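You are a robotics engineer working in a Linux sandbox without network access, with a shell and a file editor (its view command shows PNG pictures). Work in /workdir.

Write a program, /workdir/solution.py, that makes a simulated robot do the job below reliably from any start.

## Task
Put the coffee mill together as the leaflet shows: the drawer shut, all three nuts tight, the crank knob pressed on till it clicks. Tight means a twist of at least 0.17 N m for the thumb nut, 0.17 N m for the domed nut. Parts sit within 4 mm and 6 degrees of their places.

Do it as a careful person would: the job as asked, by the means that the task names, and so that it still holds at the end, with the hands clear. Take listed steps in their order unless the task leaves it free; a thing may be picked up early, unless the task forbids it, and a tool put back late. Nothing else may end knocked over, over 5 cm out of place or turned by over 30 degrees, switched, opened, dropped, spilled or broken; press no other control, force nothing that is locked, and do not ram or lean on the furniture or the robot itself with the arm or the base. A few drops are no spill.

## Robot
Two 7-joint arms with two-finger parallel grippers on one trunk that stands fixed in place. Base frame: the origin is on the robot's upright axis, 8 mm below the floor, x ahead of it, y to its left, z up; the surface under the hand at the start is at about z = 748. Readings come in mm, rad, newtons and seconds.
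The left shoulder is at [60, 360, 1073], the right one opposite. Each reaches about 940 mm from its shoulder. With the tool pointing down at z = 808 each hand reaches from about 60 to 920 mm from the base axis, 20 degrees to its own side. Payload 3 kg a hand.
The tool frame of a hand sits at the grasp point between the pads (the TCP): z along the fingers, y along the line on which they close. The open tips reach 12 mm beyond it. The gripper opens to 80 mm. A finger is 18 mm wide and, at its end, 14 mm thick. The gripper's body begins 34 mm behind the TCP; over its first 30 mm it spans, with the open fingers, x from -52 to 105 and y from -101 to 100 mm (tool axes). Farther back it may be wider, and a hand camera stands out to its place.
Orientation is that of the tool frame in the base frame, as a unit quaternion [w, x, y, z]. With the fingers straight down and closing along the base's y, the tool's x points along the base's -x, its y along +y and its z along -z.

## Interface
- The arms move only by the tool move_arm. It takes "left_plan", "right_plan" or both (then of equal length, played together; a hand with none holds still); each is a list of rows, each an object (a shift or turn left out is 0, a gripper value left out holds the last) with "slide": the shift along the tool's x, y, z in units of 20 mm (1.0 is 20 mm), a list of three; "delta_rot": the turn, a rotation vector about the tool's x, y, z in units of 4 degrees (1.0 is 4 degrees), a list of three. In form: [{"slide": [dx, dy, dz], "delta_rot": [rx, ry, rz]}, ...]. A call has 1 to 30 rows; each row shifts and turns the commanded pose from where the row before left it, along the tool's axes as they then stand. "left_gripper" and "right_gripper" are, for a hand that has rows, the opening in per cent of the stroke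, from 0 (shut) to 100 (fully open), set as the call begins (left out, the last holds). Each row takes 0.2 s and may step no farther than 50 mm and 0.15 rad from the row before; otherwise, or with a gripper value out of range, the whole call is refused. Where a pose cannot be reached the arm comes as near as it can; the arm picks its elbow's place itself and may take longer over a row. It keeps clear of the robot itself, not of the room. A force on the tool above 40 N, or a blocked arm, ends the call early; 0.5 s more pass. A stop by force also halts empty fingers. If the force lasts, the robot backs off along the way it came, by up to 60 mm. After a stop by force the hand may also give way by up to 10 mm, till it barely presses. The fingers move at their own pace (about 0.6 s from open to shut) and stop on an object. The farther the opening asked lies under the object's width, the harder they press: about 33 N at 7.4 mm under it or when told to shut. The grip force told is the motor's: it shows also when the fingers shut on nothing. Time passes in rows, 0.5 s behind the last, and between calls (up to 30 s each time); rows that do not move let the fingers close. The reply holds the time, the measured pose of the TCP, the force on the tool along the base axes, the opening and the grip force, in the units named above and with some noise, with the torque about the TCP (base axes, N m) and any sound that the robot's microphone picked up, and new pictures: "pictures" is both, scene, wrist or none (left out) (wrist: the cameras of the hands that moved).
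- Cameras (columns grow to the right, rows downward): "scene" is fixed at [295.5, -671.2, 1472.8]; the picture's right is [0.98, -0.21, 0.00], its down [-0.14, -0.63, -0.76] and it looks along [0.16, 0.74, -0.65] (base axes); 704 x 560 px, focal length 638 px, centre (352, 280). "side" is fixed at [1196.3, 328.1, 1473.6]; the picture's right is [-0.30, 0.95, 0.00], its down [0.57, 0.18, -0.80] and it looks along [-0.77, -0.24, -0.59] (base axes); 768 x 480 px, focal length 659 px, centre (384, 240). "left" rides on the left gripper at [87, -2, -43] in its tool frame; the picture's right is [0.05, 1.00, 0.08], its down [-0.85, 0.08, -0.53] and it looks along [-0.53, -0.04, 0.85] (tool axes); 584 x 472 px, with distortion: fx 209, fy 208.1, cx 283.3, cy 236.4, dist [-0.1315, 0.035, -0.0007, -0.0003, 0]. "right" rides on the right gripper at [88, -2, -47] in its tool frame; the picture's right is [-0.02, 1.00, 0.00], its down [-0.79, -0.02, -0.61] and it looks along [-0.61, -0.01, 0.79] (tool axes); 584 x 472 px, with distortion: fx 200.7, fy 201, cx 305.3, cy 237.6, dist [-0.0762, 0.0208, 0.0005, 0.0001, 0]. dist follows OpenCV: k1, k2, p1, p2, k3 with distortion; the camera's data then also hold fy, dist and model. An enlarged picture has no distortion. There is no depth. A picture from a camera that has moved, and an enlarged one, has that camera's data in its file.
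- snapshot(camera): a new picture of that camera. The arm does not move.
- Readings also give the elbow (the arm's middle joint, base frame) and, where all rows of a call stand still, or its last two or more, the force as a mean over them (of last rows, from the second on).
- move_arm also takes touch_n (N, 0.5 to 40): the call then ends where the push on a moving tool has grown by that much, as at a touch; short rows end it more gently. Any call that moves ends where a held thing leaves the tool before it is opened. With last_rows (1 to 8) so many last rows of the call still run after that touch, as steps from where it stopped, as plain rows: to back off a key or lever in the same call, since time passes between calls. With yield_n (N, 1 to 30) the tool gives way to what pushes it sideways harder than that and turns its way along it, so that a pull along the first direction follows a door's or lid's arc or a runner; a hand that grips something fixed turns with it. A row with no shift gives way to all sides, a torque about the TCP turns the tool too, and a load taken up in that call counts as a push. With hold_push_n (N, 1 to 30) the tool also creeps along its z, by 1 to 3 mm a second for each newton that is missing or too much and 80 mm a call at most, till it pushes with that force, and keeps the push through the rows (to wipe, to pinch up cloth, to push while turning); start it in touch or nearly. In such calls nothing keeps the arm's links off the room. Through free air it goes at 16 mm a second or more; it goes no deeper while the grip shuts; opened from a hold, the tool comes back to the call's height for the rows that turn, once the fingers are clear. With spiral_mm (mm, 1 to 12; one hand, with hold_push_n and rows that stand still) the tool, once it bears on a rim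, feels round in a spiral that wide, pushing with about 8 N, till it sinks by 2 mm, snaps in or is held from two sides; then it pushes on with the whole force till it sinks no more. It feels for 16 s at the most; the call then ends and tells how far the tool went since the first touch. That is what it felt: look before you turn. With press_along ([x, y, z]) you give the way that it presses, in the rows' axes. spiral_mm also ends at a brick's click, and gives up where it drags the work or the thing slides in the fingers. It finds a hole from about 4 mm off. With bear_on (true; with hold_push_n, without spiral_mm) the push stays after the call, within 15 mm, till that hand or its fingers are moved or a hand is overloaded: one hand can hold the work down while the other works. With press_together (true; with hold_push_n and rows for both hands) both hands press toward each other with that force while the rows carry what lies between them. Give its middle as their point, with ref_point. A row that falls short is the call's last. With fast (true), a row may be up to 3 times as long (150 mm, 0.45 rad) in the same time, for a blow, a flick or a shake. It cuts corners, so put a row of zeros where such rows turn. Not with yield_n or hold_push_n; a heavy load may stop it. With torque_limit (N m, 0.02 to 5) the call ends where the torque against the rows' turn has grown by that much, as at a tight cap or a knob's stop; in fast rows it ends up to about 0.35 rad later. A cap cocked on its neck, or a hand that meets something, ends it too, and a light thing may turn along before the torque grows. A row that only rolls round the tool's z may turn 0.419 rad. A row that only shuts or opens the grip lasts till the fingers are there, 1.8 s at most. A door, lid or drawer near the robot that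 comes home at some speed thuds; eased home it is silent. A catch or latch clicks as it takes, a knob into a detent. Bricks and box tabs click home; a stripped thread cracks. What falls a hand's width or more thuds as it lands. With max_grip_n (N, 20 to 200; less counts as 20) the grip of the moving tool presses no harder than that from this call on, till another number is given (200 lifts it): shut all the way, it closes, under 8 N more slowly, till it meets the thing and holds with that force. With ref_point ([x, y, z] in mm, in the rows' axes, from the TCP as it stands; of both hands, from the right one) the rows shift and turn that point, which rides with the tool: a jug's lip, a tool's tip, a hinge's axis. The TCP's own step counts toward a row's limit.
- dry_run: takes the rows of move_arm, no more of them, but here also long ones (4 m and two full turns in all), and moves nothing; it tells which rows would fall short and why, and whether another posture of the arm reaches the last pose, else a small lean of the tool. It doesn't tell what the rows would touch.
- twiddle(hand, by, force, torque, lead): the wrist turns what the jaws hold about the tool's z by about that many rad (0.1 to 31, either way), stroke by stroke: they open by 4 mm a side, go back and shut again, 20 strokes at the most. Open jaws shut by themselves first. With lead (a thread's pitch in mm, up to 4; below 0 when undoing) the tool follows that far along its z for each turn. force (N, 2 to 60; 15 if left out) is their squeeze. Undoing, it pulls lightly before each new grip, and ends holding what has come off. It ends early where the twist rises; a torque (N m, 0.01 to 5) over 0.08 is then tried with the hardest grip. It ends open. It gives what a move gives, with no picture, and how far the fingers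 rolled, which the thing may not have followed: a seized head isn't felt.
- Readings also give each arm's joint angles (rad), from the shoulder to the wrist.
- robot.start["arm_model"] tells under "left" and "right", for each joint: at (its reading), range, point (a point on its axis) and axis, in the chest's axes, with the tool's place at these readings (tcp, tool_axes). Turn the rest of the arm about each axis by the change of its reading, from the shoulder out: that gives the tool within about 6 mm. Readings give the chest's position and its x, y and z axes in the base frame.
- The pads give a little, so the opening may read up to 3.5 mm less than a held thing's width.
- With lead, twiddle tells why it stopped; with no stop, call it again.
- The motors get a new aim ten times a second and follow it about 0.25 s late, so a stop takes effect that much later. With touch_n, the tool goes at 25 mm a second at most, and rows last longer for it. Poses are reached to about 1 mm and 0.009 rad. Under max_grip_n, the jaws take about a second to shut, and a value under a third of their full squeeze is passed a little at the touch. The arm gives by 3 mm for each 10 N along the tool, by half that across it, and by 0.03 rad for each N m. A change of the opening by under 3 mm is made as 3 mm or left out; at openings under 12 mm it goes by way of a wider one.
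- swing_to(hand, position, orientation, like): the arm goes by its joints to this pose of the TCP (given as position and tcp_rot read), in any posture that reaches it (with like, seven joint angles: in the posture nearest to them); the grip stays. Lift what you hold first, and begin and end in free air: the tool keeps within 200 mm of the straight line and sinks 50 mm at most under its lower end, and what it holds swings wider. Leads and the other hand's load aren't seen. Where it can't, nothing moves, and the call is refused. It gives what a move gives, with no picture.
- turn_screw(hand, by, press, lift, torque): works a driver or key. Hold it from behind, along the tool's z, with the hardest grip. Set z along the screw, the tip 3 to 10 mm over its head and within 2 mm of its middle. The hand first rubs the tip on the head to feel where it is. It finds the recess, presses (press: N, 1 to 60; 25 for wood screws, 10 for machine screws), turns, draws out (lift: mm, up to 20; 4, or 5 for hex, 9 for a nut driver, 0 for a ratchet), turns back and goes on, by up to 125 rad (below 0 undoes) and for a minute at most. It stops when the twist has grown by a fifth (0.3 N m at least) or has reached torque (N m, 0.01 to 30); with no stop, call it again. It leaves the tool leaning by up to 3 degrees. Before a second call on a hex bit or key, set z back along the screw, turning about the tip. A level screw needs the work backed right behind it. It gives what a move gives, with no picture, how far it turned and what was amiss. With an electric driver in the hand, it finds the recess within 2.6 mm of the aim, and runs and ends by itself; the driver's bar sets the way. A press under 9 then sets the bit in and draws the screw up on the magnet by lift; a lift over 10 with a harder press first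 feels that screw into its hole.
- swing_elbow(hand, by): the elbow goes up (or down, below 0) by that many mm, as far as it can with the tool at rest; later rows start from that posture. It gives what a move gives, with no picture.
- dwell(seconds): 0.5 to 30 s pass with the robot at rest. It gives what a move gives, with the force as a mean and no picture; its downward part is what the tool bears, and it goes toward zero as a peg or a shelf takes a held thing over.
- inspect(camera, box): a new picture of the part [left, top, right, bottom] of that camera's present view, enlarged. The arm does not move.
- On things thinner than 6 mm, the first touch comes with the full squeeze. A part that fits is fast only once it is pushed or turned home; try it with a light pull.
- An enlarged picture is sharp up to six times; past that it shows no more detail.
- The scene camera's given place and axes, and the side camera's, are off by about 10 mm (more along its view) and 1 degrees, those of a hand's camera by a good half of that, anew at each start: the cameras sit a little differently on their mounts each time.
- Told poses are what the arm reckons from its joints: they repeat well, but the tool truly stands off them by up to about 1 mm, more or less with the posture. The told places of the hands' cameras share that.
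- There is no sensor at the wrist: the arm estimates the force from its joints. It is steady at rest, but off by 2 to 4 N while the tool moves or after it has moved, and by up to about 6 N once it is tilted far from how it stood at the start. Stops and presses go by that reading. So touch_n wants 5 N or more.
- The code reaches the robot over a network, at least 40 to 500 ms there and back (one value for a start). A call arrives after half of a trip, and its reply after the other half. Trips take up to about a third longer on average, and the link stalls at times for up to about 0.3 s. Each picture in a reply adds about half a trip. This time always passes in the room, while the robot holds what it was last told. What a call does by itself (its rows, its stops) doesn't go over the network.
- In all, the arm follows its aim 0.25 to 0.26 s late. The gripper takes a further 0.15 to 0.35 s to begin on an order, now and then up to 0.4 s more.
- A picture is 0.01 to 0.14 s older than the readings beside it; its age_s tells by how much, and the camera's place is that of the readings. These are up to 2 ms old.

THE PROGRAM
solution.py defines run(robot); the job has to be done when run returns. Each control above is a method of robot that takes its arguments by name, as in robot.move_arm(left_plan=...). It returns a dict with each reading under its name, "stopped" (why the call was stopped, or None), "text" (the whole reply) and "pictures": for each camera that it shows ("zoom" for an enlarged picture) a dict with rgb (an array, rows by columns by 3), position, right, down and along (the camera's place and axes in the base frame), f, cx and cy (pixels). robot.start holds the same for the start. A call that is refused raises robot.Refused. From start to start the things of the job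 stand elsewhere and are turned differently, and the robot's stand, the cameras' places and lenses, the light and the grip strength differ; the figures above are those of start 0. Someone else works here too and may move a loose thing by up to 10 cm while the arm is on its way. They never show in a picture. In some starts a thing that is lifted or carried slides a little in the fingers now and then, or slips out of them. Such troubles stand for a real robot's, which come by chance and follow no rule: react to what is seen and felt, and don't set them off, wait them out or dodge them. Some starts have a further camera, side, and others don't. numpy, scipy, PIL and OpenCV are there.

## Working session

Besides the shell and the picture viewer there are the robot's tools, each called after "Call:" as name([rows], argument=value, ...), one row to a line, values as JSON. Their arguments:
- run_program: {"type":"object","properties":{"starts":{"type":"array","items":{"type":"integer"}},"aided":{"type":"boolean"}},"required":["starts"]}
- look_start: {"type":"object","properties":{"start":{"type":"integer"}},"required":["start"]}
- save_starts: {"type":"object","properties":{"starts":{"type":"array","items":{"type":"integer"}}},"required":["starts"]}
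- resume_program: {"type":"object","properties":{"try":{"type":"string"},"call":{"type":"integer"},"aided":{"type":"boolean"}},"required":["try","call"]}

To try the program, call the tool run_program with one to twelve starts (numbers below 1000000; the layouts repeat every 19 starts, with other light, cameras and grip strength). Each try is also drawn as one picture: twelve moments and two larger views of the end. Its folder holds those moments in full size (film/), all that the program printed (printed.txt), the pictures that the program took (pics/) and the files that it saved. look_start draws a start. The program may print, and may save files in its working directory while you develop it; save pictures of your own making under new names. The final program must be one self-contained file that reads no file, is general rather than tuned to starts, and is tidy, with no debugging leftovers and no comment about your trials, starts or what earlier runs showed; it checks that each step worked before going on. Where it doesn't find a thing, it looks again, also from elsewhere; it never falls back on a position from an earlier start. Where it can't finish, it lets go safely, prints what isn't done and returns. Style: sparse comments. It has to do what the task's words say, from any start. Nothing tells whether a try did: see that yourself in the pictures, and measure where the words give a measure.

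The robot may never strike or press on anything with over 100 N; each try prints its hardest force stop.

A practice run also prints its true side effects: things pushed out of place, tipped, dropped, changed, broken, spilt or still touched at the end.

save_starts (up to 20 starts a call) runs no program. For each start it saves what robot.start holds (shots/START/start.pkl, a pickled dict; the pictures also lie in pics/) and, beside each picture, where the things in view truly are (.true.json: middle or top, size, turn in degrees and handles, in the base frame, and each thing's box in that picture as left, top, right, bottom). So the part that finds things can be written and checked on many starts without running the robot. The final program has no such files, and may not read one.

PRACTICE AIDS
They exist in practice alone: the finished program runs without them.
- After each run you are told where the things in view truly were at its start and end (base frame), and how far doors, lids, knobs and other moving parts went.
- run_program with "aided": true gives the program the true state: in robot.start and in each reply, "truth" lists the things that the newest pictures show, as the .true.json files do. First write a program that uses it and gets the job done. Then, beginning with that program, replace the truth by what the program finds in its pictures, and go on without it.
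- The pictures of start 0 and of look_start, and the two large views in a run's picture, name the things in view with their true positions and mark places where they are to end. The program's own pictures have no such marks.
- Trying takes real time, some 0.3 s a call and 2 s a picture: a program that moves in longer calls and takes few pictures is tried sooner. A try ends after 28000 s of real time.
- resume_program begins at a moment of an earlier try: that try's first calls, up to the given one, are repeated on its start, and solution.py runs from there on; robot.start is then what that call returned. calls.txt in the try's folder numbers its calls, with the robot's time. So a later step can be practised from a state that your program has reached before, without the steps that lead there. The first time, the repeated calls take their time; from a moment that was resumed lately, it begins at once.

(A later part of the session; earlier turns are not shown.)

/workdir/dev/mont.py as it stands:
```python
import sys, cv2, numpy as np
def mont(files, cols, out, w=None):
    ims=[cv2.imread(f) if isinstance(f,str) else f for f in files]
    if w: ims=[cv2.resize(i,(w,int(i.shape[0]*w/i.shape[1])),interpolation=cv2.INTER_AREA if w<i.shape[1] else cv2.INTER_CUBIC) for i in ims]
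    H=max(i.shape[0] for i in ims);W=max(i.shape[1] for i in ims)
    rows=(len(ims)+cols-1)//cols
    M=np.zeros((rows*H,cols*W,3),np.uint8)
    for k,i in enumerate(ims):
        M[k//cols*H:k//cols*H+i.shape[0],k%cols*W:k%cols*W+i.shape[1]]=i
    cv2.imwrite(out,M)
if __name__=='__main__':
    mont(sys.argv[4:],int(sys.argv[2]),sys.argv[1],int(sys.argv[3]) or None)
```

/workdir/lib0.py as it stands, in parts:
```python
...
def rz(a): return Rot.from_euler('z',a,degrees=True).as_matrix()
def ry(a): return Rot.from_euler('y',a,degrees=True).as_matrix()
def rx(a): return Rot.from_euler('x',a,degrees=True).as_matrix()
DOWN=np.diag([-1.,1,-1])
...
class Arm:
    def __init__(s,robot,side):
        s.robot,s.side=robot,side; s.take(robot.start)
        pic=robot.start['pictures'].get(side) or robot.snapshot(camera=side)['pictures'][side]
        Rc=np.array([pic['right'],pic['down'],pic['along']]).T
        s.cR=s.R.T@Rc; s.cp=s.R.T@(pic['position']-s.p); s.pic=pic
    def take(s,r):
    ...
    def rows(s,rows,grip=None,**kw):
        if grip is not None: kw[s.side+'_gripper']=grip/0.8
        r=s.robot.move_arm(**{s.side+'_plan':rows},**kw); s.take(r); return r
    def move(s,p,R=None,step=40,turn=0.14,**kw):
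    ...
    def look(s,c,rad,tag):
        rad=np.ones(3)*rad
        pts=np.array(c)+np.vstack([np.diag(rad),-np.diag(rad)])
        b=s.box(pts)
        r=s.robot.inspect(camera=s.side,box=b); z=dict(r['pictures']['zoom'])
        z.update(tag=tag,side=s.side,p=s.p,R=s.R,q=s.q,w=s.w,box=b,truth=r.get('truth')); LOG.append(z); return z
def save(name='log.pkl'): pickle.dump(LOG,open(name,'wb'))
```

View /workdir/v/a.png

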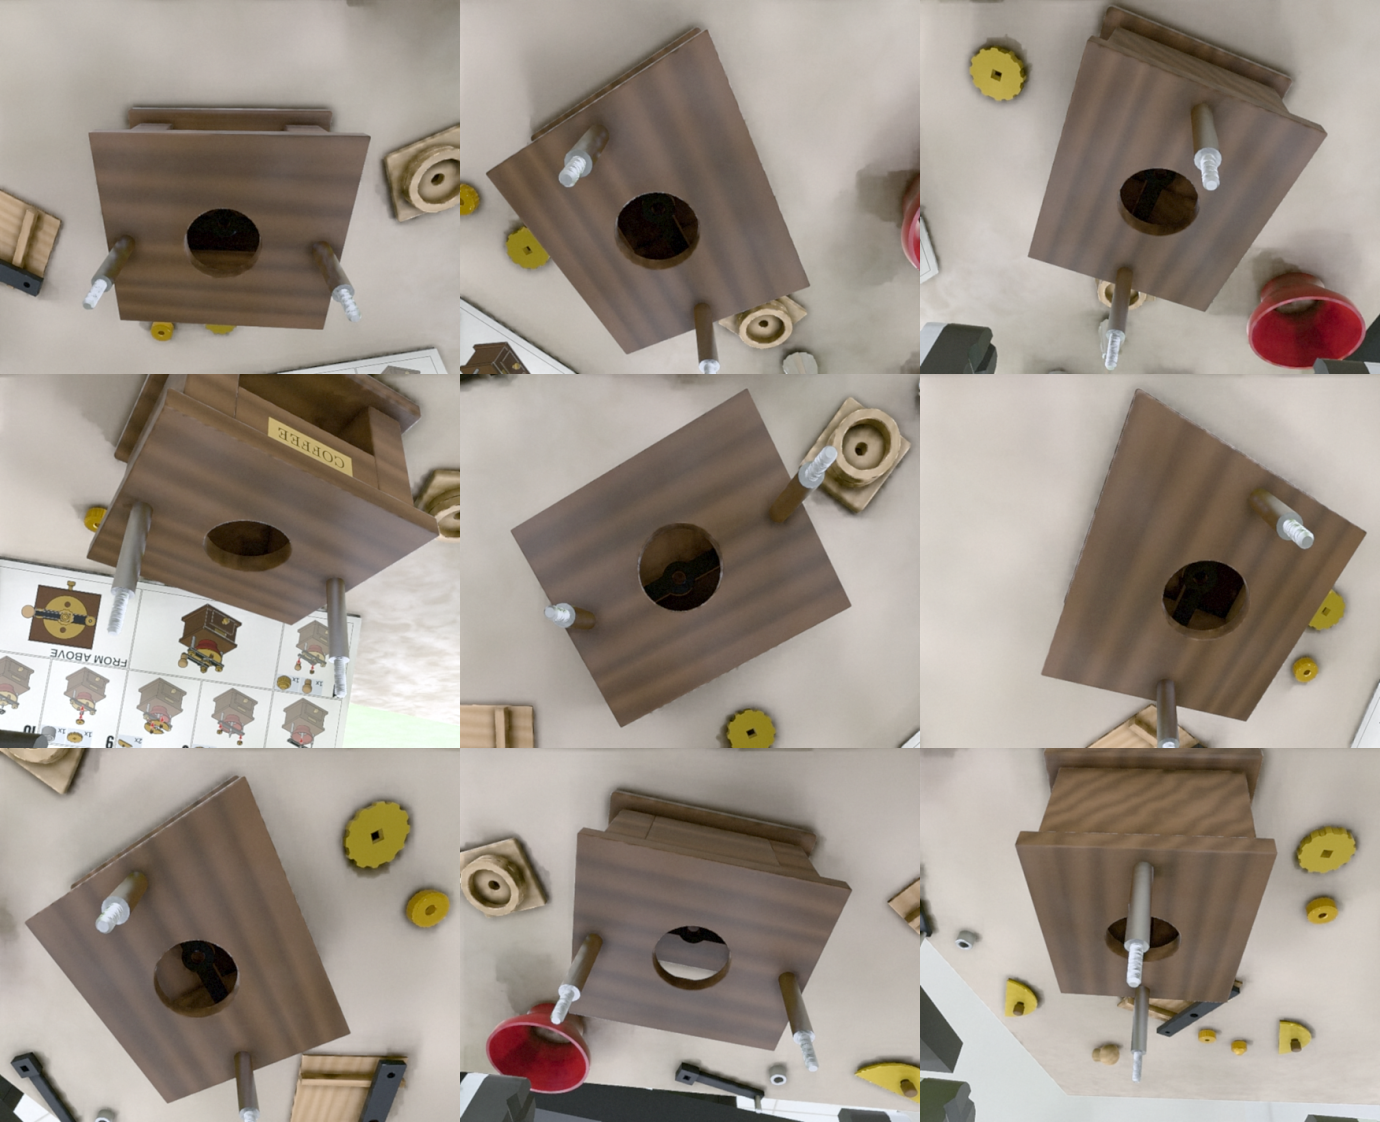

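View /workdir/v/b.png

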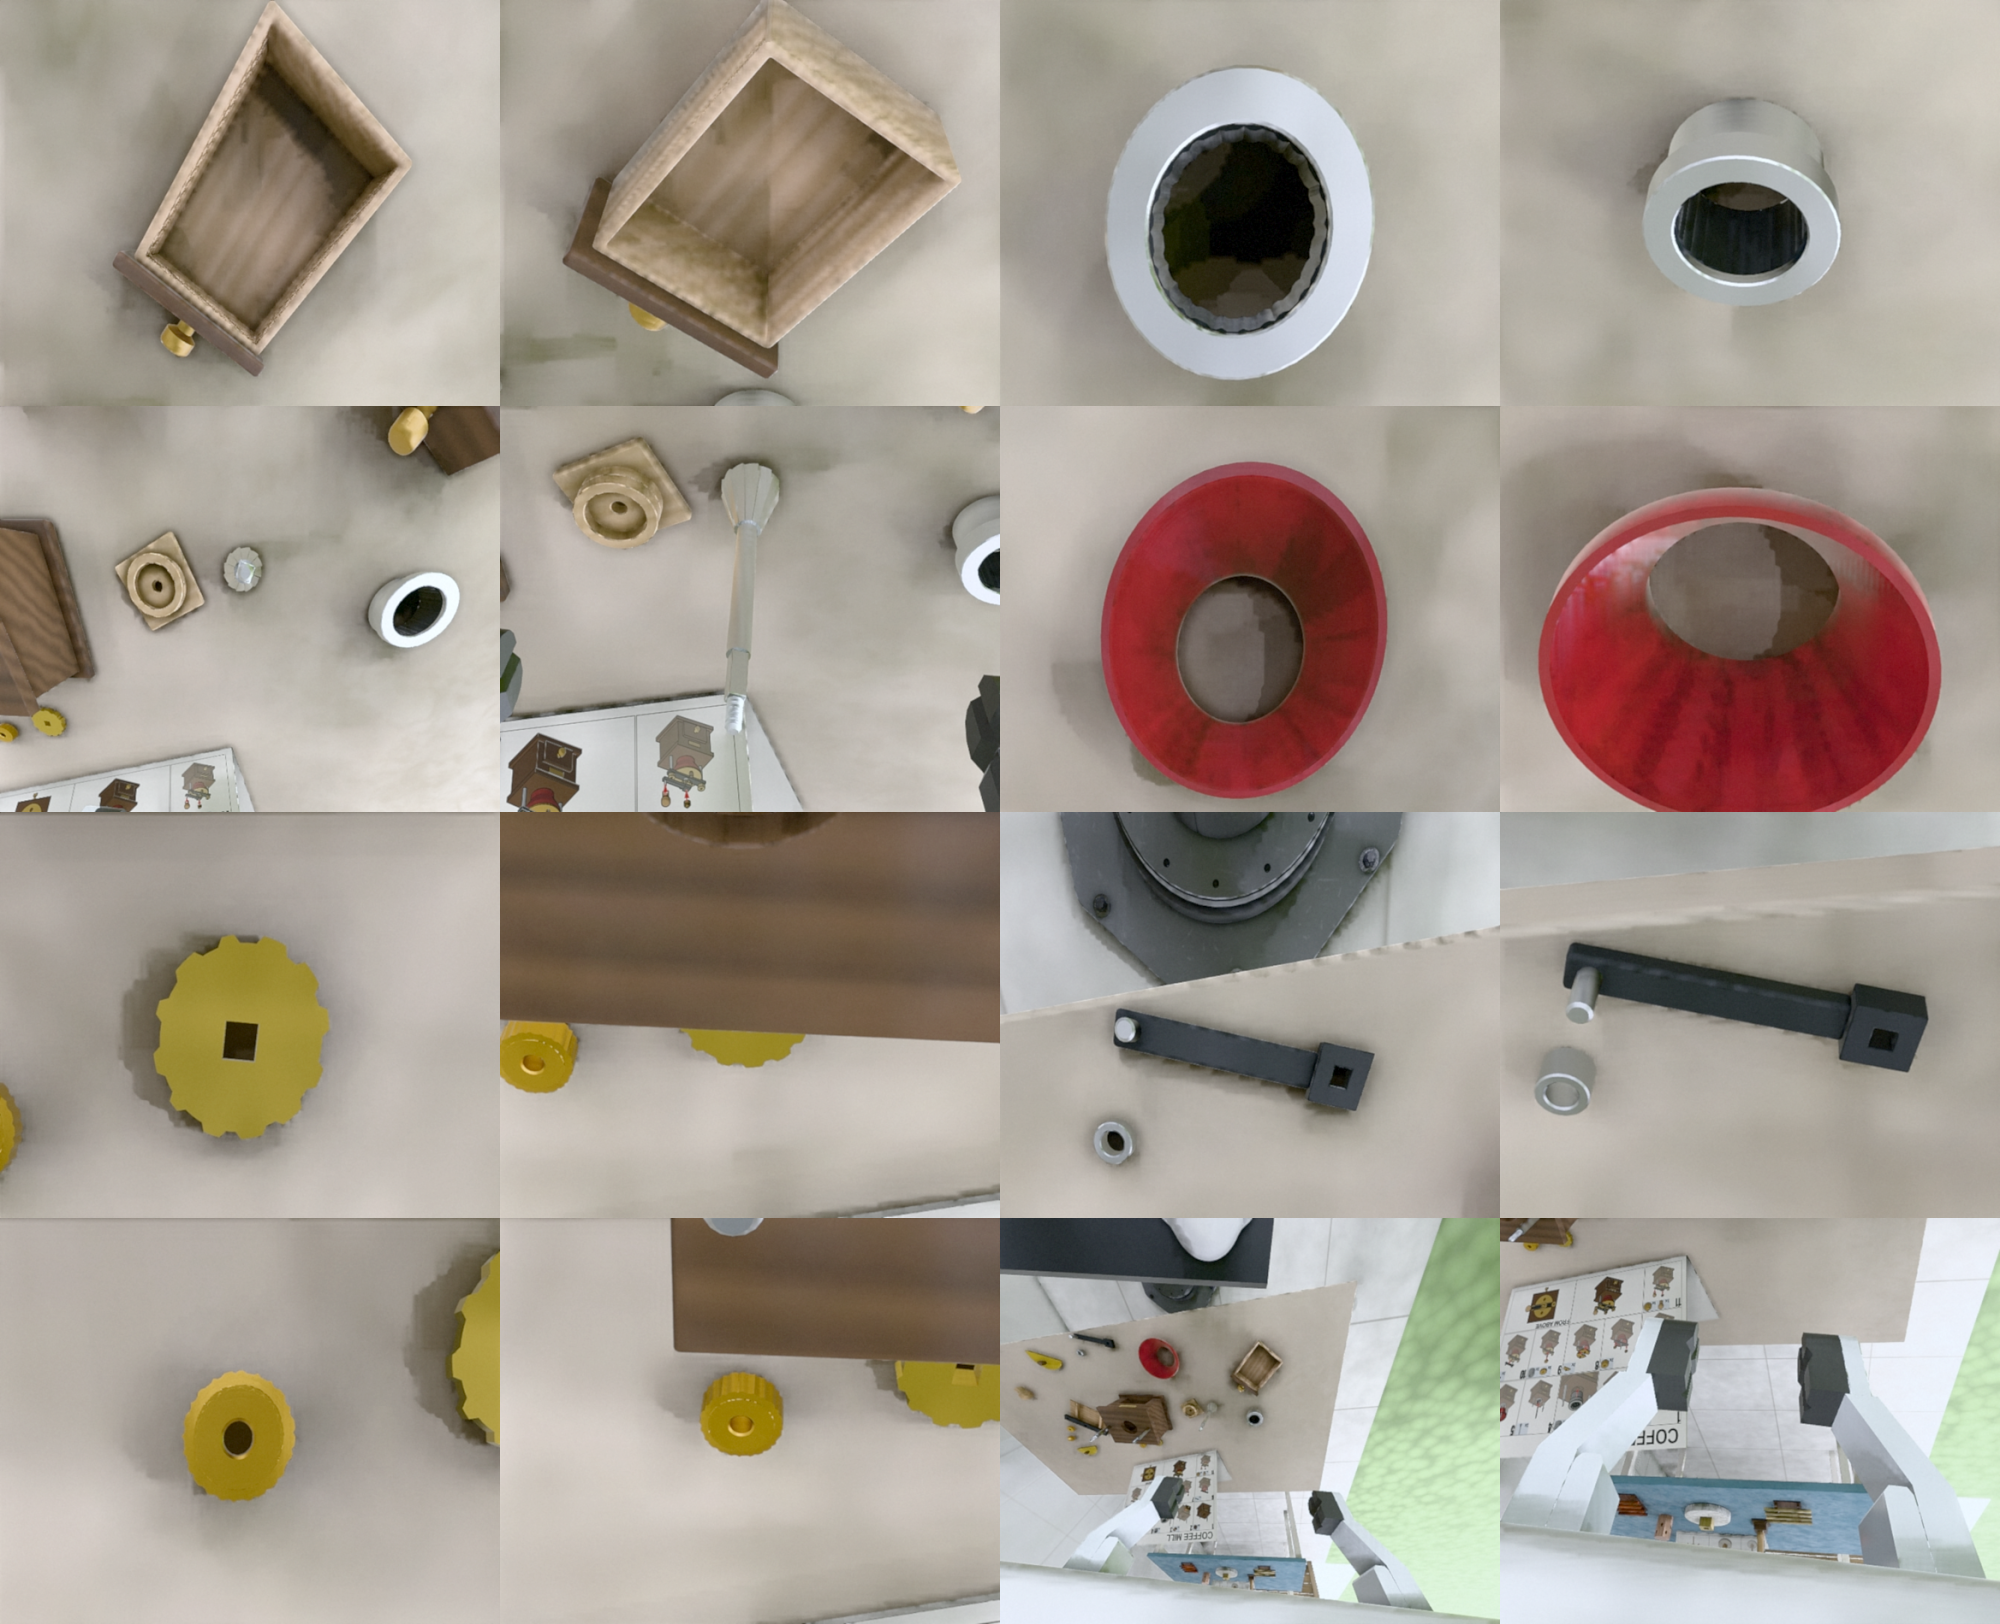

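View /workdir/v/c.png

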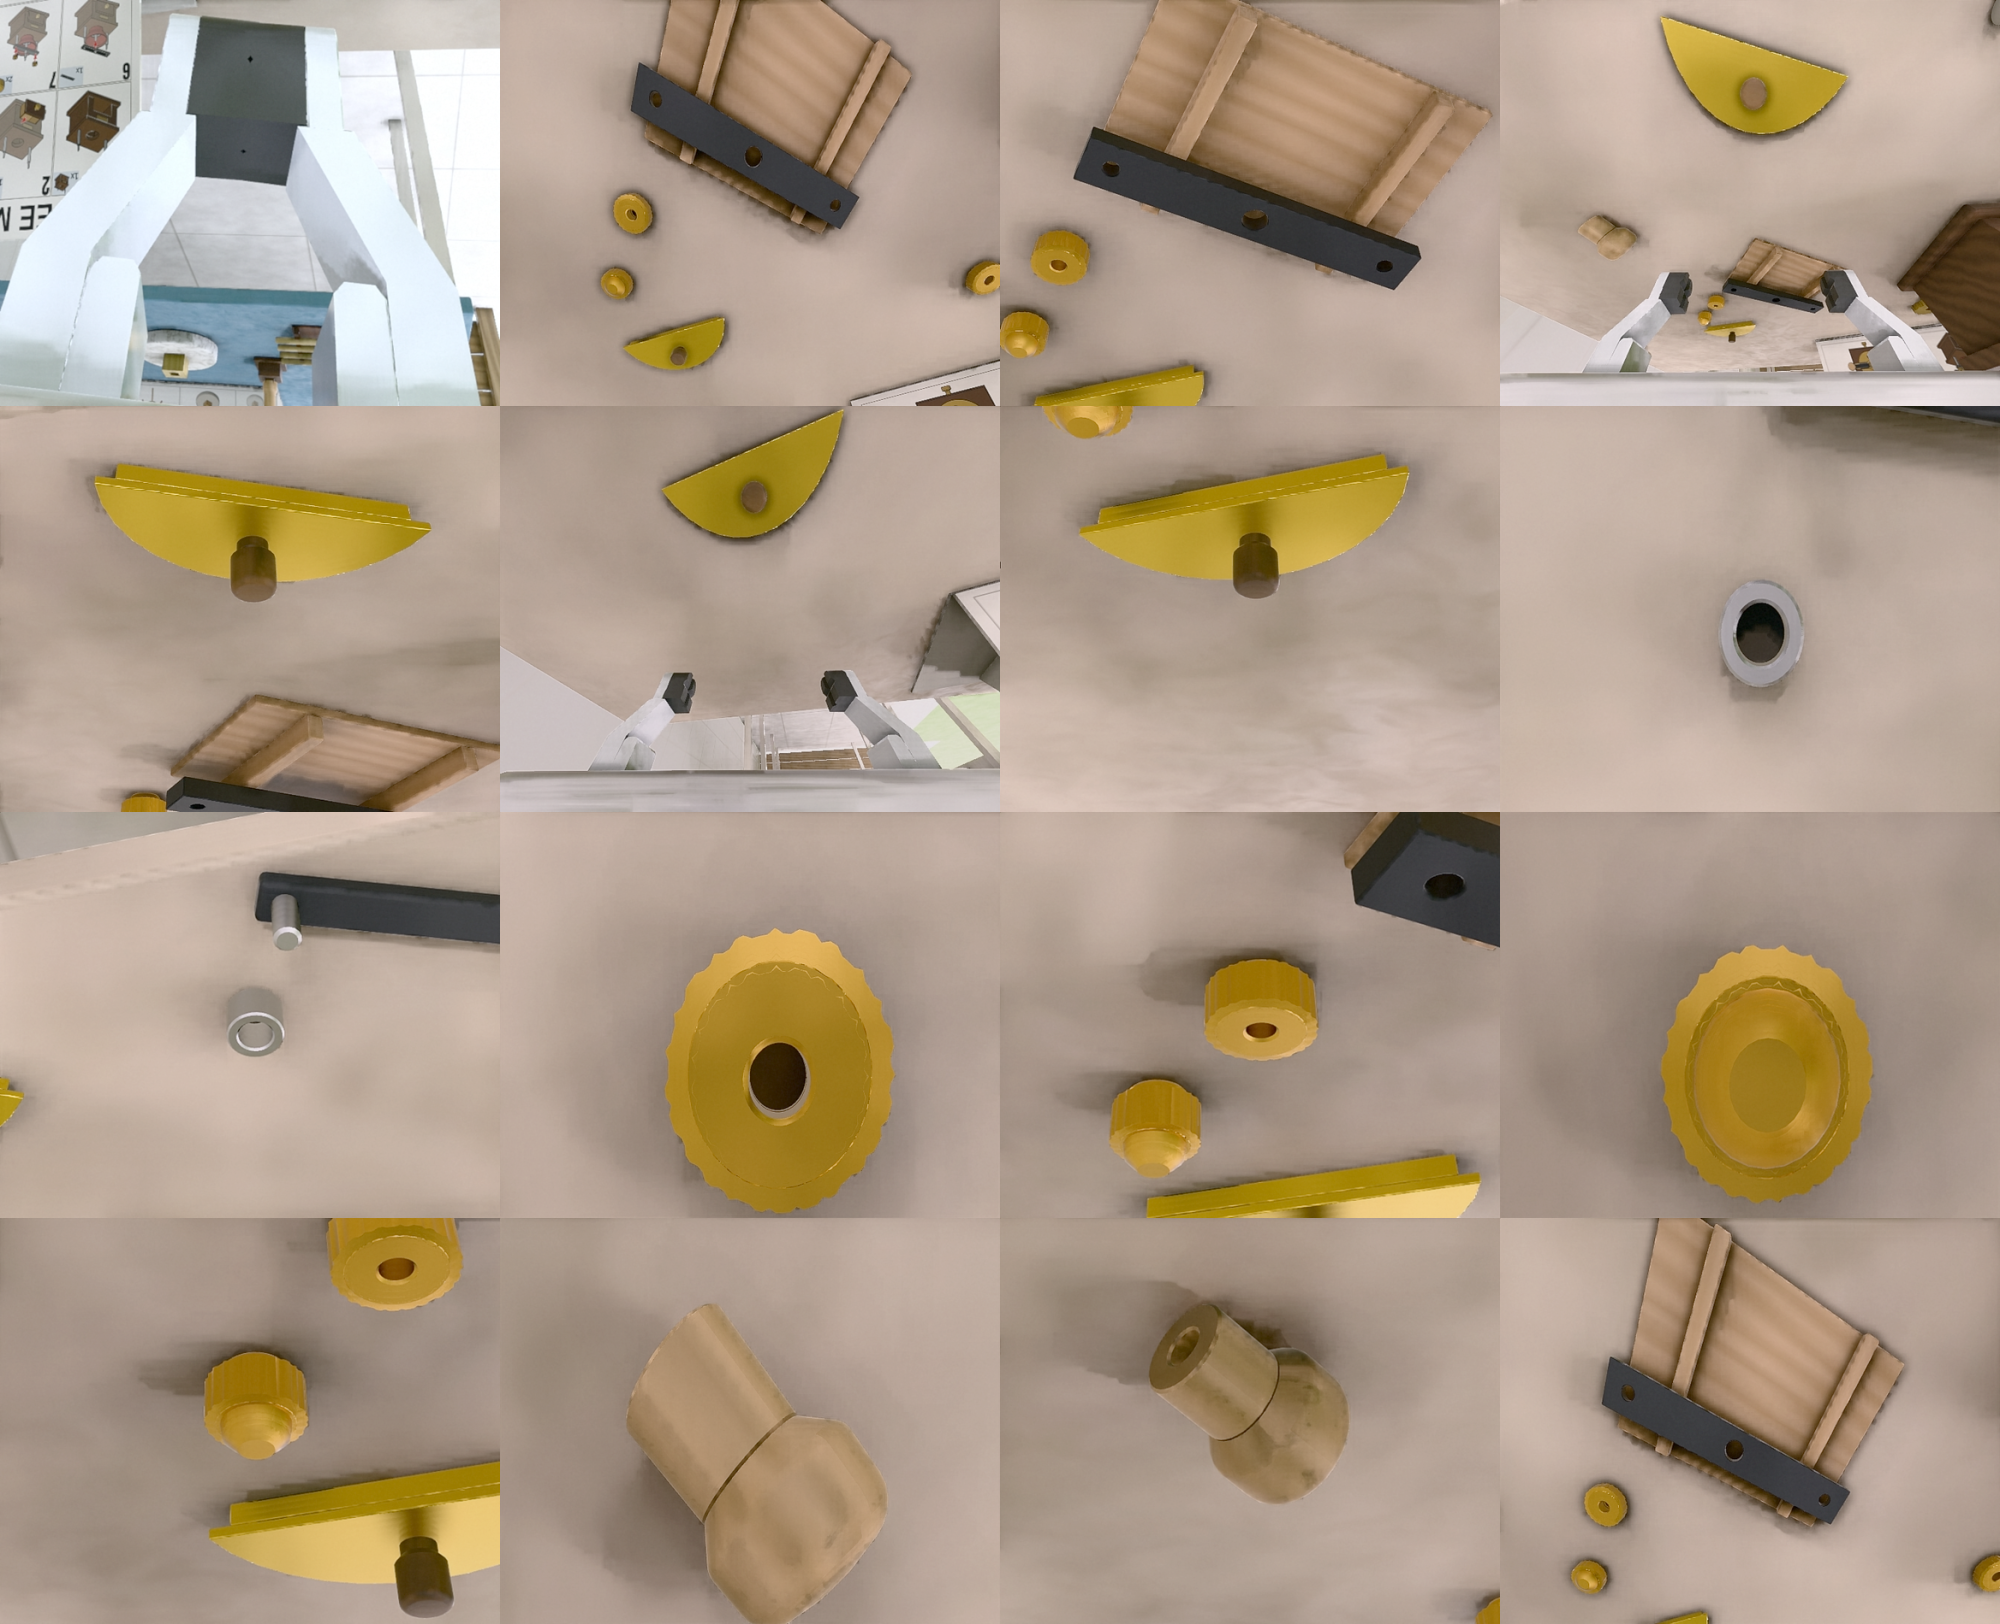

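```bash
cd /workdir; mkdir -p src; cat > src/a_geom.py <<'E'
import cv2
import numpy as np
from scipy.spatial.transform import Rotation

EX, EY, EZ = np.eye(3)
norm = np.linalg.norm


# ---------------------------------------------------------------- poses

def rot(vector):
    return cv2.Rodrigues(np.asarray(vector, float))[0]


def rotvec(R):
    return Rotation.from_matrix(R[:3, :3]).as_rotvec()


def pose(p=(0, 0, 0), R=None):
    T = np.eye(4)
    T[:3, 3] = p
    if R is not None:
        T[:3, :3] = R[:3, :3]
    return T


def shift(x=0.0, y=0.0, z=0.0):
    return pose((x, y, z))


def turn(axis, degrees):
    return pose(R=rot(np.asarray(axis) * np.radians(degrees)))


def inv(T):
    return pose(-T[:3, :3].T @ T[:3, 3], T[:3, :3].T)


def apply(T, points):
    return np.asarray(points, float) @ T[:3, :3].T + T[:3, 3]


def unit(v):
    return v / np.maximum(norm(v, axis=-1, keepdims=True), 1e-12)


def wrap(degrees, period=360.0):
    return (degrees + period / 2) % period - period / 2


def yaw_of(T):
    return np.degrees(np.arctan2(T[1, 0], T[0, 0]))


def angle(a, b):
    return np.degrees(np.arccos(np.clip(unit(a) @ unit(b), -1, 1)))


def nudge(T, d):
    """T shifted by d[:3] and turned about its own origin by d[3:] (degrees), in base axes."""
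    return pose(T[:3, 3] + d[:3], rot(np.radians(d[3:6])) @ T[:3, :3])


# ---------------------------------------------------------------- meshes

class Mesh:
    """Triangles, and the edges between them that can show in a picture."""

    def __init__(self, vertices, triangles):
        self.V, self.F = np.asarray(vertices, float), np.asarray(triangles, int)
        self._edges = None

    def __add__(self, other):
        return Mesh(np.vstack([self.V, other.V]), np.vstack([self.F, other.F + len(self.V)]))

    def moved(self, T):
        return Mesh(apply(T, self.V), self.F)

    def scaled(self, factor):
        return Mesh(self.V * factor, self.F)

    def edges(self):
        if self._edges is None:
            a, b, c = self.V[self.F].transpose(1, 0, 2)
            normals = unit(np.cross(b - a, c - a))
            pairs = np.sort(np.vstack([self.F[:, [0, 1]], self.F[:, [1, 2]], self.F[:, [2, 0]]]), axis=1)
            order = np.lexsort(pairs.T)
            pairs, face = pairs[order], order % len(self.F)
            twin = np.flatnonzero((pairs[1:] == pairs[:-1]).all(1))
            n1, n2 = normals[face[twin]], normals[face[twin + 1]]
            bend = (n1 * n2).sum(1)
            keep = bend < 0.99999
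            self._edges = pairs[twin][keep], n1[keep], n2[keep], bend[keep] < 0.6
        return self._edges


def loft(rings, closed=False):
    """A solid through rings of equally many points; a closed one has a bore instead of caps."""
    n, k = len(rings[0]), len(rings)
    i = np.arange(n)
    j = (i + 1) % n
    V, F = list(rings), []
    for lo in range(k if closed else k - 1):
        a, b = lo * n, (lo + 1) % k * n
        F += [np.c_[a + i, a + j, b + j], np.c_[a + i, b + j, b + i]]
    if not closed:
        V += [rings[0].mean(0)[None], rings[-1].mean(0)[None]]
        F += [np.c_[0 * i + k * n, j, i], np.c_[0 * i + k * n + 1, (k - 1) * n + i, (k - 1) * n + j]]
    return Mesh(np.vstack(V), np.vstack(F))


def circle(r, z, n=36, phase=0.0):
    a = (np.arange(n) + phase) * 2 * np.pi / n
    return np.c_[r * np.cos(a), r * np.sin(a), np.full(n, float(z))]


def lathe(*profile, closed=False, n=36):
    return loft([circle(r, z, n) for r, z in profile], closed)


def oblong(x0, x1, y0, y1, z):
    return np.array([[x1, y1, z], [x0, y1, z], [x0, y0, z], [x1, y0, z]], float)


def block(x0, x1, y0, y1, z0, z1):
    return loft([oblong(x0, x1, y0, y1, z0), oblong(x0, x1, y0, y1, z1)])


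def frame(a, b, z, n=32):
    """n points round a rectangle of half sizes a and b, in step with those of a circle."""
    p = circle(1.0, z, n)
    p[:, :2] *= [a, b] / np.abs(p[:, :2]).max(1, keepdims=True)
    return p


def holed_plate(a, b, r, z0, z1):
    return loft([frame(a, b, z0), frame(a, b, z1), circle(r, z1, 32), circle(r, z0, 32)], closed=True)
E
cat > src/b_vision.py <<'E'


# ---------------------------------------------------------------- pictures

class View:
    """An undistorted picture and the pose of its camera."""

    def __init__(self, picture, mount=None):
        self.rgb = np.asarray(picture['rgb'])
        self.f, self.centre = picture['f'], np.array([picture['cx'], picture['cy']]) - 0.5
        self.told = camera_pose(picture)
        self.T = self.told if mount is None else self.told @ mount
        self.size = np.array(self.rgb.shape[1::-1])
        self._slopes = None

    @property
    def eye(self):
        return self.T[:3, 3]

    def project(self, points, T=None):
        T = self.T if T is None else T
        X = (points - T[:3, 3]) @ T[:3, :3]
        return self.centre + self.f * X[..., :2] / np.maximum(X[..., 2:], 1.0)

    def rays(self, pixels):
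        d = (np.asarray(pixels, float) - self.centre) / self.f
        return np.concatenate([d, np.ones_like(d[..., :1])], -1) @ self.T[:3, :3].T

    def on_level(self, pixels, z):
        d = self.rays(pixels)
        return self.eye + d * (z - self.eye[2]) / np.minimum(d[..., 2:], -1e-3)

    def inside(self, pixels, margin=3):
        return ((pixels > margin) & (pixels < self.size - 1 - margin)).all(-1)

    def per_mm(self, point):
        return self.f / max((point - self.eye) @ self.T[:3, 2], 1.0)

    def slope(self, pixels, normals):
        """Colour change across the given directions, and the local brightness."""
        if self._slopes is None:
            image = cv2.GaussianBlur(self.rgb.astype(np.float32), (0, 0), 1.0)
            self._slopes = [cv2.Sobel(image, -1, 1, 0, scale=1 / 8), cv2.Sobel(image, -1, 0, 1, scale=1 / 8),
                            cv2.GaussianBlur(image.mean(2), (0, 0), 5.0) + 25.0]
        gx, gy, level = (sample(image, pixels) for image in self._slopes)
        g = gx * normals[..., :1].astype(np.float32) + gy * normals[..., 1:].astype(np.float32)
        return np.sqrt((g * g).sum(-1)), level


def camera_pose(picture):
    u, _, vt = np.linalg.svd(np.array([picture['right'], picture['down'], picture['along']], float).T)
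    return pose(picture['position'], u @ vt)


def sample(image, pixels):
    flat = np.asarray(pixels, np.float32).reshape(-1, 2)
    grid = np.zeros((len(flat) // 1024 + 1, 1024, 2), np.float32)
    grid.reshape(-1, 2)[:len(flat)] = flat
    out = cv2.remap(image, grid, None, cv2.INTER_LINEAR, borderMode=cv2.BORDER_REPLICATE)
    return out.reshape(-1, *image.shape[2:])[:len(flat)].reshape(*pixels.shape[:-1], *image.shape[2:])


def hidden(points, eye, solids):
    """Which points lie behind one of the solids, given as (mesh, pose)."""
    d = points - eye
    reach = norm(d, axis=1)
    d = (d / reach[:, None]).astype(np.float32)
    out = np.zeros(len(points), bool)
    for mesh, T in solids:
        a, b, c = (apply(T, mesh.V) - eye)[mesh.F].transpose(1, 0, 2)
        n = np.cross(b - a, c - a)
        level = (n * a).sum(1)
        front = level < 0
        a, b, c, n, level = a[front], b[front], c[front], n[front], level[front]
        within = np.ones((len(d), len(a)), bool)
        for p, q in ((a, b), (b, c), (c, a)):
            within &= d @ unit(np.cross(q, p)).T.astype(np.float32) > -1e-7
        i, j = np.nonzero(within)
        depth = level[j] / np.minimum((d[i] * n[j]).sum(1), -1e-9)
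        out[i[(depth > 0) & (depth < reach[i] - 0.4)]] = True
    return out


def outline(mesh, T, view, others=(), spacing=4.0, most=500):
    """Points on the edges of a mesh that show in a view, and their directions, in the mesh's frame."""
    pairs, n1, n2, sharp = mesh.edges()
    sight = apply(inv(T), view.eye) - mesh.V[pairs[:, 0]]
    f1, f2 = (n1 * sight).sum(1) > 0, (n2 * sight).sum(1) > 0
    pairs = pairs[(f1 != f2) | (sharp & f1)]
    ends = view.project(apply(T, mesh.V))[pairs]
    run = np.r_[0, np.cumsum(np.minimum(norm(ends[:, 1] - ends[:, 0], axis=1), 3000))]
    at = np.arange(spacing / 2, run[-1], spacing)
    k = np.searchsorted(run, at) - 1
    part = ((at - run[k]) / (run[k + 1] - run[k]))[:, None]
    a, b = mesh.V[pairs[k, 0]], mesh.V[pairs[k, 1]]
    points = a + part * (b - a)
    world = apply(T, points)
    keep = np.flatnonzero(view.inside(view.project(world)))
    keep = keep[::len(keep) // (2 * most) + 1]
    keep = keep[~hidden(world[keep], view.eye, [(mesh, T), *others])]
    outline.last = pairs[k][keep], part[keep]  #DEV
    return points[keep], unit(b - a)[keep]


def edge_normals(view, points, directions):
    pixels = view.project(points)
    t = unit(view.project(points + 0.1 * directions) - pixels)
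    return pixels, np.stack([-t[..., 1], t[..., 0]], -1)


def saturate(contrast):
    return contrast ** 2 / (contrast ** 2 + 0.035 ** 2)


class Match:
    """The picture's edges near the outline of a mesh: up to four for each outline point."""

    def __init__(self, mesh, T, view, others, reach):
        self.view = view
        self.points, directions = outline(mesh, T, view, others)
        self.source = outline.last  #DEV
        self.pixels, self.normals = edge_normals(view, apply(T, self.points), directions @ T[:3, :3].T)
        steps = np.arange(-np.ceil(reach) - 2, np.ceil(reach) + 2.1, 0.5)
        n = self.normals[:, None]
        line = self.pixels[:, None] + n * steps[:, None]
        along = n[..., ::-1] * [1.5, -1.5]
        g, level = np.mean([view.slope(line + k * along, n) for k in (-1, 0, 1)], 0)
        lo, mid, hi = g[:, :-2], g[:, 1:-1], g[:, 2:]
        contrast = np.where((mid > lo) & (mid >= hi) & view.inside(line[:, 1:-1], 1), mid / level[:, 1:-1], 0)
        place = steps[1:-1] + 0.25 * (hi - lo) / np.maximum(2 * mid - lo - hi, 1e-6) * (contrast > 0)
        best = np.argsort(-contrast, axis=1)[:, :4]
        self.offsets = np.take_along_axis(place, best, 1)
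        contrast = np.take_along_axis(contrast, best, 1)
        self.strength = saturate(contrast) * np.sqrt(contrast / (contrast[:, :1] + 1e-6))

    def across(self, pixels):
        return ((pixels - self.pixels) * self.normals).sum(1)

    def pull(self, at, sigma):
        gap = self.offsets - at[:, None]
        w = self.strength * np.exp(-0.5 * (gap / sigma) ** 2)
        total = w.sum(1)
        return (w * gap).sum(1) / (total + 1e-9), total / (total + 0.25)


def settle(matches, place, x, prior, sigmas):
    """Moves the parameters x so that the outlines, at place(x) across their edges, meet the picture's edges."""
    for sigma in sigmas:
        at = place(x)
        flat = np.concatenate(at)
        J = np.array([(np.concatenate(place(x + 1e-2 * e)) - flat) / 1e-2 for e in np.eye(len(x))]).T
        splits = np.cumsum([len(a) for a in at])[:-1]
        dx = np.zeros(len(x))
        for _ in range(6):
            pulls = [m.pull(a, sigma) for m, a in zip(matches, np.split(flat + J @ dx, splits))]
            gap, w = (np.concatenate(v) for v in zip(*pulls))
            JW = J.T * w / (3 * sigma) ** 2
            dx += np.linalg.solve(JW @ J + np.diag(prior ** -2.0), JW @ gap - (x + dx) / prior ** 2)
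        x = x + dx
    return x
E
cat > dev/tri.py <<'E'
import sys,pickle
sys.path.insert(0,'/workdir/dev')
from mont import mont
for f in ('a_geom','b_vision'): exec(open(f'/workdir/src/{f}.py').read())
def tri(obs):
    A=np.zeros((3,3));b=np.zeros(3)
    for v,u in obs:
        d=unit(v.rays(u)); M=np.eye(3)-np.outer(d,d); A+=M; b+=M@v.eye
    X=np.linalg.solve(A,b); return X.round(1),[round(float(norm(v.project(X)-u)),1) for v,u in obs]
if __name__=='__main__':
    L=pickle.load(open('runs/004_start0/log.pkl','rb')); V=[View(z) for z in L]
    k=584/460
    def P(i,x,y): return V[i],np.array([x-i%3*460,y-i//3*374])*k
    print(tri([P(0,89,131),P(1,487,160),P(4,748,390),P(5,1366,533)]))
    print(tri([P(0,89,131),P(1,487,160)]),tri([P(0,371,135),P(1,707,30)]),tri([P(0,323,329),P(1,809,286)]),tri([P(0,121,319),P(1,626,353)]))
    print('tip',tri([P(0,88,304),P(1,567,180),P(3,115,628)]),tri([P(0,353,316),P(3,341,692)]))
    print('shoulder',tri([P(0,99,287),P(1,577,165),P(3,124,594)]))
    print('base',tri([P(0,132,109),P(1,531,138)]),tri([P(0,332,112),P(1,697,27),P(3,419,412)]))
E
python3 dev/tri.py
```

```text
(array([483. , 125.4, 981.2]), [368.2, 564.2, 283.8, 558.1])
(array([467.1,  79.1, 977.9]), [288.7, 441.3]) (array([ 452.2,   70.2, 1121.8]), [39505.6, 29057.4]) (array([473.6, 136.3, 948.5]), [113.1, 101.2]) (array([502.6, 102.1, 953. ]), [47.4, 58.8])
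tip (array([521.7,  71.6, 905.2]), [2.9, 4.9, 2.2]) (array([516. , 185.6, 904.6]), [0.9, 0.7])
shoulder (array([521.8,  71.4, 889.7]), [3.9, 3.2, 3.5])
base (array([464.2,  83.3, 976.1]), [308.3, 428.0]) (array([436.9, 110.5, 875.3]), [183.3, 228.5, 158.6])
```

```bash
cd /workdir; cat > dev/t.py <<'E'
from tri import *
L=pickle.load(open('runs/004_start0/log.pkl','rb')); V=[View(z) for z in L]
k=584/460
def P(i,x,y): return V[i],np.array([x-i%3*460,y-i//3*374])*k
print(tri([P(0,89,131),P(1,707,30)]),tri([P(0,371,135),P(1,809,286)]),tri([P(0,323,329),P(1,626,353)]),tri([P(0,121,319),P(1,487,160)]))
print('base',tri([P(0,132,109),P(1,697,27)]),tri([P(0,332,112),P(3,419,412)]))
print(V[0].on_level(np.array([[184,243],[262,243],[111,245],[134,245]])*k,837))
E
python3 dev/t.py
cat > solution.py <<'E'
import sys; sys.path.insert(0,'/workdir')
from lib0 import *
def aim(A,c,az,el,d):
    eye=c+d*np.array([-np.cos(np.radians(el))*np.cos(np.radians(az)),-np.cos(np.radians(el))*np.sin(np.radians(az)),np.sin(np.radians(el))])
    Rm=rz(az)@DOWN
    return eye-Rm@A.cp,Rm
def run(robot):
    T=robot.start['truth']
    G=lambda n,k=0:np.array([t for t in T if t['name']==n][k]['centre'])
    L,R=Arm(robot,'left'),Arm(robot,'right')
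    L.move([330,480,1150],DOWN)
    c=G('mill case')
    A=R
    A.move([400,-330,900],DOWN)
    for w in (40,20,8,0):
        A.rows([{}]*5,grip=w); A.look(A.p,w/2+22,'finger')
    A.rows([{}]*3,grip=80)
    A.move([400,-200,980],DOWN)
    for yaw,tilt,roll,d in ((0,0,0,0),(60,0,0,0),(110,0,0,40),(30,-25,0,100),(-30,15,0,-60),(-60,0,-20,0),(90,-20,0,120),(0,-20,0,160)):
        Rm=rz(yaw)@ry(tilt)@rx(roll)@DOWN; p=c+[0,0,150]-rz(yaw)@[d,0,0]
        A.move(p,Rm); A.rows([{}]); A.look(c,110,'case')
    A.move([330,110,950],DOWN); A.move([330,110,850],DOWN); A.rows([{}]); A.look(c,95,'case'); A.look(c+[-60,0,-50],60,'case')
    A.move([330,110,950],DOWN); A.move([470,70,930],DOWN); A.rows([{}]); A.look([521,70,890],25,'stud')
    A.move([521,20,930],rz(90)@DOWN); A.rows([{}]); A.look([521,70,890],25,'stud')
    A.move([518+87,129,940],DOWN); A.rows([{}]); A.look([518,129,820],25,'hole')
    c=G('bridge bar')
    for az,el,d in ((-26,88,170),(-26,45,190),(64,45,200)):
        p,Rm=aim(A,c,az,el,d); A.move([*A.p[:2],950]); A.move([*p[:2],950],Rm); A.move(p,Rm); A.rows([{}]); A.look(c,[75,75,10],'bridge bar')
    for n,vs,rad in (('crank arm',((0,88,130),(20,35,150),(90,40,160)),[55,55,20]),('spacer sleeve',((90,88,100),(90,30,130)),15),('crank knob',((43,88,130),(43,40,130),(133,40,130)),28),('domed nut',((60,22,160),),15),('half lid',((0,88,150),(76,25,170),(140,25,150)),[55,55,20])):
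        c=G(n)
        for az,el,d in vs:
            p,Rm=aim(A,c,az,el,d); A.move([*A.p[:2],950]); A.move([*p[:2],950],Rm); A.move(p,Rm); A.rows([{}]); A.look(c,rad,n)
    A.move([*A.p[:2],950]); R.move([330,-480,1150],DOWN)
    A=L
    for n,vs,rad in (('burr spindle',((0,25,220),(-150,30,220),(-170,25,220)),[20,20,72]),('burr ring',((-110,22,200),),35),('bean hopper',((0,17,220),),[55,55,35]),('grounds drawer',((-34,30,240),(-124,25,220),(-170,30,240),(-34,88,220)),[75,75,30])):
        c=G(n)
        for az,el,d in vs:
            p,Rm=aim(A,c,az,el,d); A.move([*A.p[:2],950]); A.move([*p[:2],950],Rm); A.move(p,Rm); A.rows([{}]); A.look(c,rad,n)
            if n=='burr spindle': A.look(c+[0,0,50],20,n); A.look(c+[0,0,-55],20,n)
    save()
E
```

```text
(array([460.8,  56. , 842. ]), [2.7, 3.6]) (array([454.7, 196.3, 839.9]), [2.8, 2.4]) (array([576.7, 201.4, 839.7]), [0.9, 0.9]) (array([584.1,  58.2, 835.2]), [4.1, 5.7])
base (array([458. ,  53.5, 749.4]), [1.5, 1.9]) (array([451.5, 196.6, 753.8]), [1.3, 1.5])
[[521.02426473 104.46169301 837.        ]
 [516.98656678 151.58728528 837.        ]
 [526.34744208  58.45989786 837.        ]
 [525.08041394  73.15044956 837.        ]]
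```

Call:
run_program(starts=[0], aided=true)

```text
start 0: the program ran to its end; ended at 242 s after 179 calls; force stops 0; side effects: none; picture: runs/005_start0/film.png
truly, at the start (base frame, mm): mill case middle [518.0, 129.0, 829.0], turned -87.0 degrees; grounds drawer middle [349.0, 480.0, 771.0], turned 56.0 degrees; burr ring middle [494.0, 494.0, 764.0], turned -21.0 degrees; burr spindle middle [474.0, 357.0, 818.0], turned 75.0 degrees; bean hopper middle [331.0, 234.0, 771.0], turned -78.0 degrees; bridge bar middle [586.0, -109.0, 765.0], turned -116.0 degrees; half lid middle [371.0, -138.0, 760.0], turned -104.0 degrees; half lid middle [730.0, -178.0, 760.0], turned -74.0 degrees; spacer sleeve middle [336.0, -11.0, 754.0], turned 142.0 degrees; setting ring middle [647.0, 134.0, 752.0], turned -1.0 degrees; crank arm middle [301.0, 41.0, 760.0], turned -98.0 degrees; thumb nut middle [667.0, 73.0, 754.0], turned 68.0 degrees; thumb nut middle [616.0, -193.0, 754.0], turned 39.0 degrees; domed nut middle [665.0, -218.0, 757.0], turned 74.0 degrees; crank knob middle [476.0, -273.0, 762.0], turned -137.0 degrees; parts rest middle [563.0, -98.0, 754.0], turned -116.0 degrees
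truly, at the end (base frame, mm): mill case middle [518.0, 129.0, 829.0], turned -87.0 degrees; grounds drawer middle [349.0, 480.0, 771.0], turned 56.0 degrees; burr ring middle [494.0, 494.0, 764.0], turned -21.0 degrees; burr spindle middle [474.0, 357.0, 818.0], turned 75.0 degrees; bean hopper middle [331.0, 234.0, 771.0], turned -78.0 degrees; bridge bar middle [586.0, -109.0, 765.0], turned -116.0 degrees; half lid middle [371.0, -138.0, 760.0], turned -104.0 degrees; half lid middle [730.0, -178.0, 760.0], turned -74.0 degrees; spacer sleeve middle [336.0, -11.0, 754.0], turned 142.0 degrees; setting ring middle [647.0, 134.0, 752.0], turned -1.0 degrees; crank arm middle [301.0, 41.0, 760.0], turned -98.0 degrees; thumb nut middle [667.0, 73.0, 754.0], turned 68.0 degrees; thumb nut middle [616.0, -193.0, 754.0], turned 39.0 degrees; domed nut middle [665.0, -218.0, 757.0], turned 74.0 degrees; crank knob middle [476.0, -273.0, 762.0], turned -137.0 degrees; spindle holder middle [489.0, 286.0, 759.0], turned -61.0 degrees
```

```bash
cd /workdir; python3 - <<'E'
import pickle,cv2,sys,numpy as np
sys.path.insert(0,'dev'); from mont import mont
L=pickle.load(open('runs/005_start0/log.pkl','rb'))
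print([(i,z['tag']) for i,z in enumerate(L)])
g=lambda z:(255*(z['rgb'][::-1,::-1,::-1]/255.)**0.6).astype(np.uint8)
mont([g(L[i]) for i in (0,1,2,3,12,13,14,15,16)],3,'v/a.png')
mont([g(z) for z in L[32:44]],4,'v/b.png',500)
E
```

```text
[(0, 'finger'), (1, 'finger'), (2, 'finger'), (3, 'finger'), (4, 'case'), (5, 'case'), (6, 'case'), (7, 'case'), (8, 'case'), (9, 'case'), (10, 'case'), (11, 'case'), (12, 'case'), (13, 'case'), (14, 'stud'), (15, 'stud'), (16, 'hole'), (17, 'bridge bar'), (18, 'bridge bar'), (19, 'bridge bar'), (20, 'crank arm'), (21, 'crank arm'), (22, 'crank arm'), (23, 'spacer sleeve'), (24, 'spacer sleeve'), (25, 'crank knob'), (26, 'crank knob'), (27, 'crank knob'), (28, 'domed nut'), (29, 'half lid'), (30, 'half lid'), (31, 'half lid'), (32, 'burr spindle'), (33, 'burr spindle'), (34, 'burr spindle'), (35, 'burr spindle'), (36, 'burr spindle'), (37, 'burr spindle'), (38, 'burr spindle'), (39, 'burr spindle'), (40, 'burr spindle'), (41, 'burr ring'), (42, 'bean hopper'), (43, 'grounds drawer'), (44, 'grounds drawer'), (45, 'grounds drawer'), (46, 'grounds drawer')]
```

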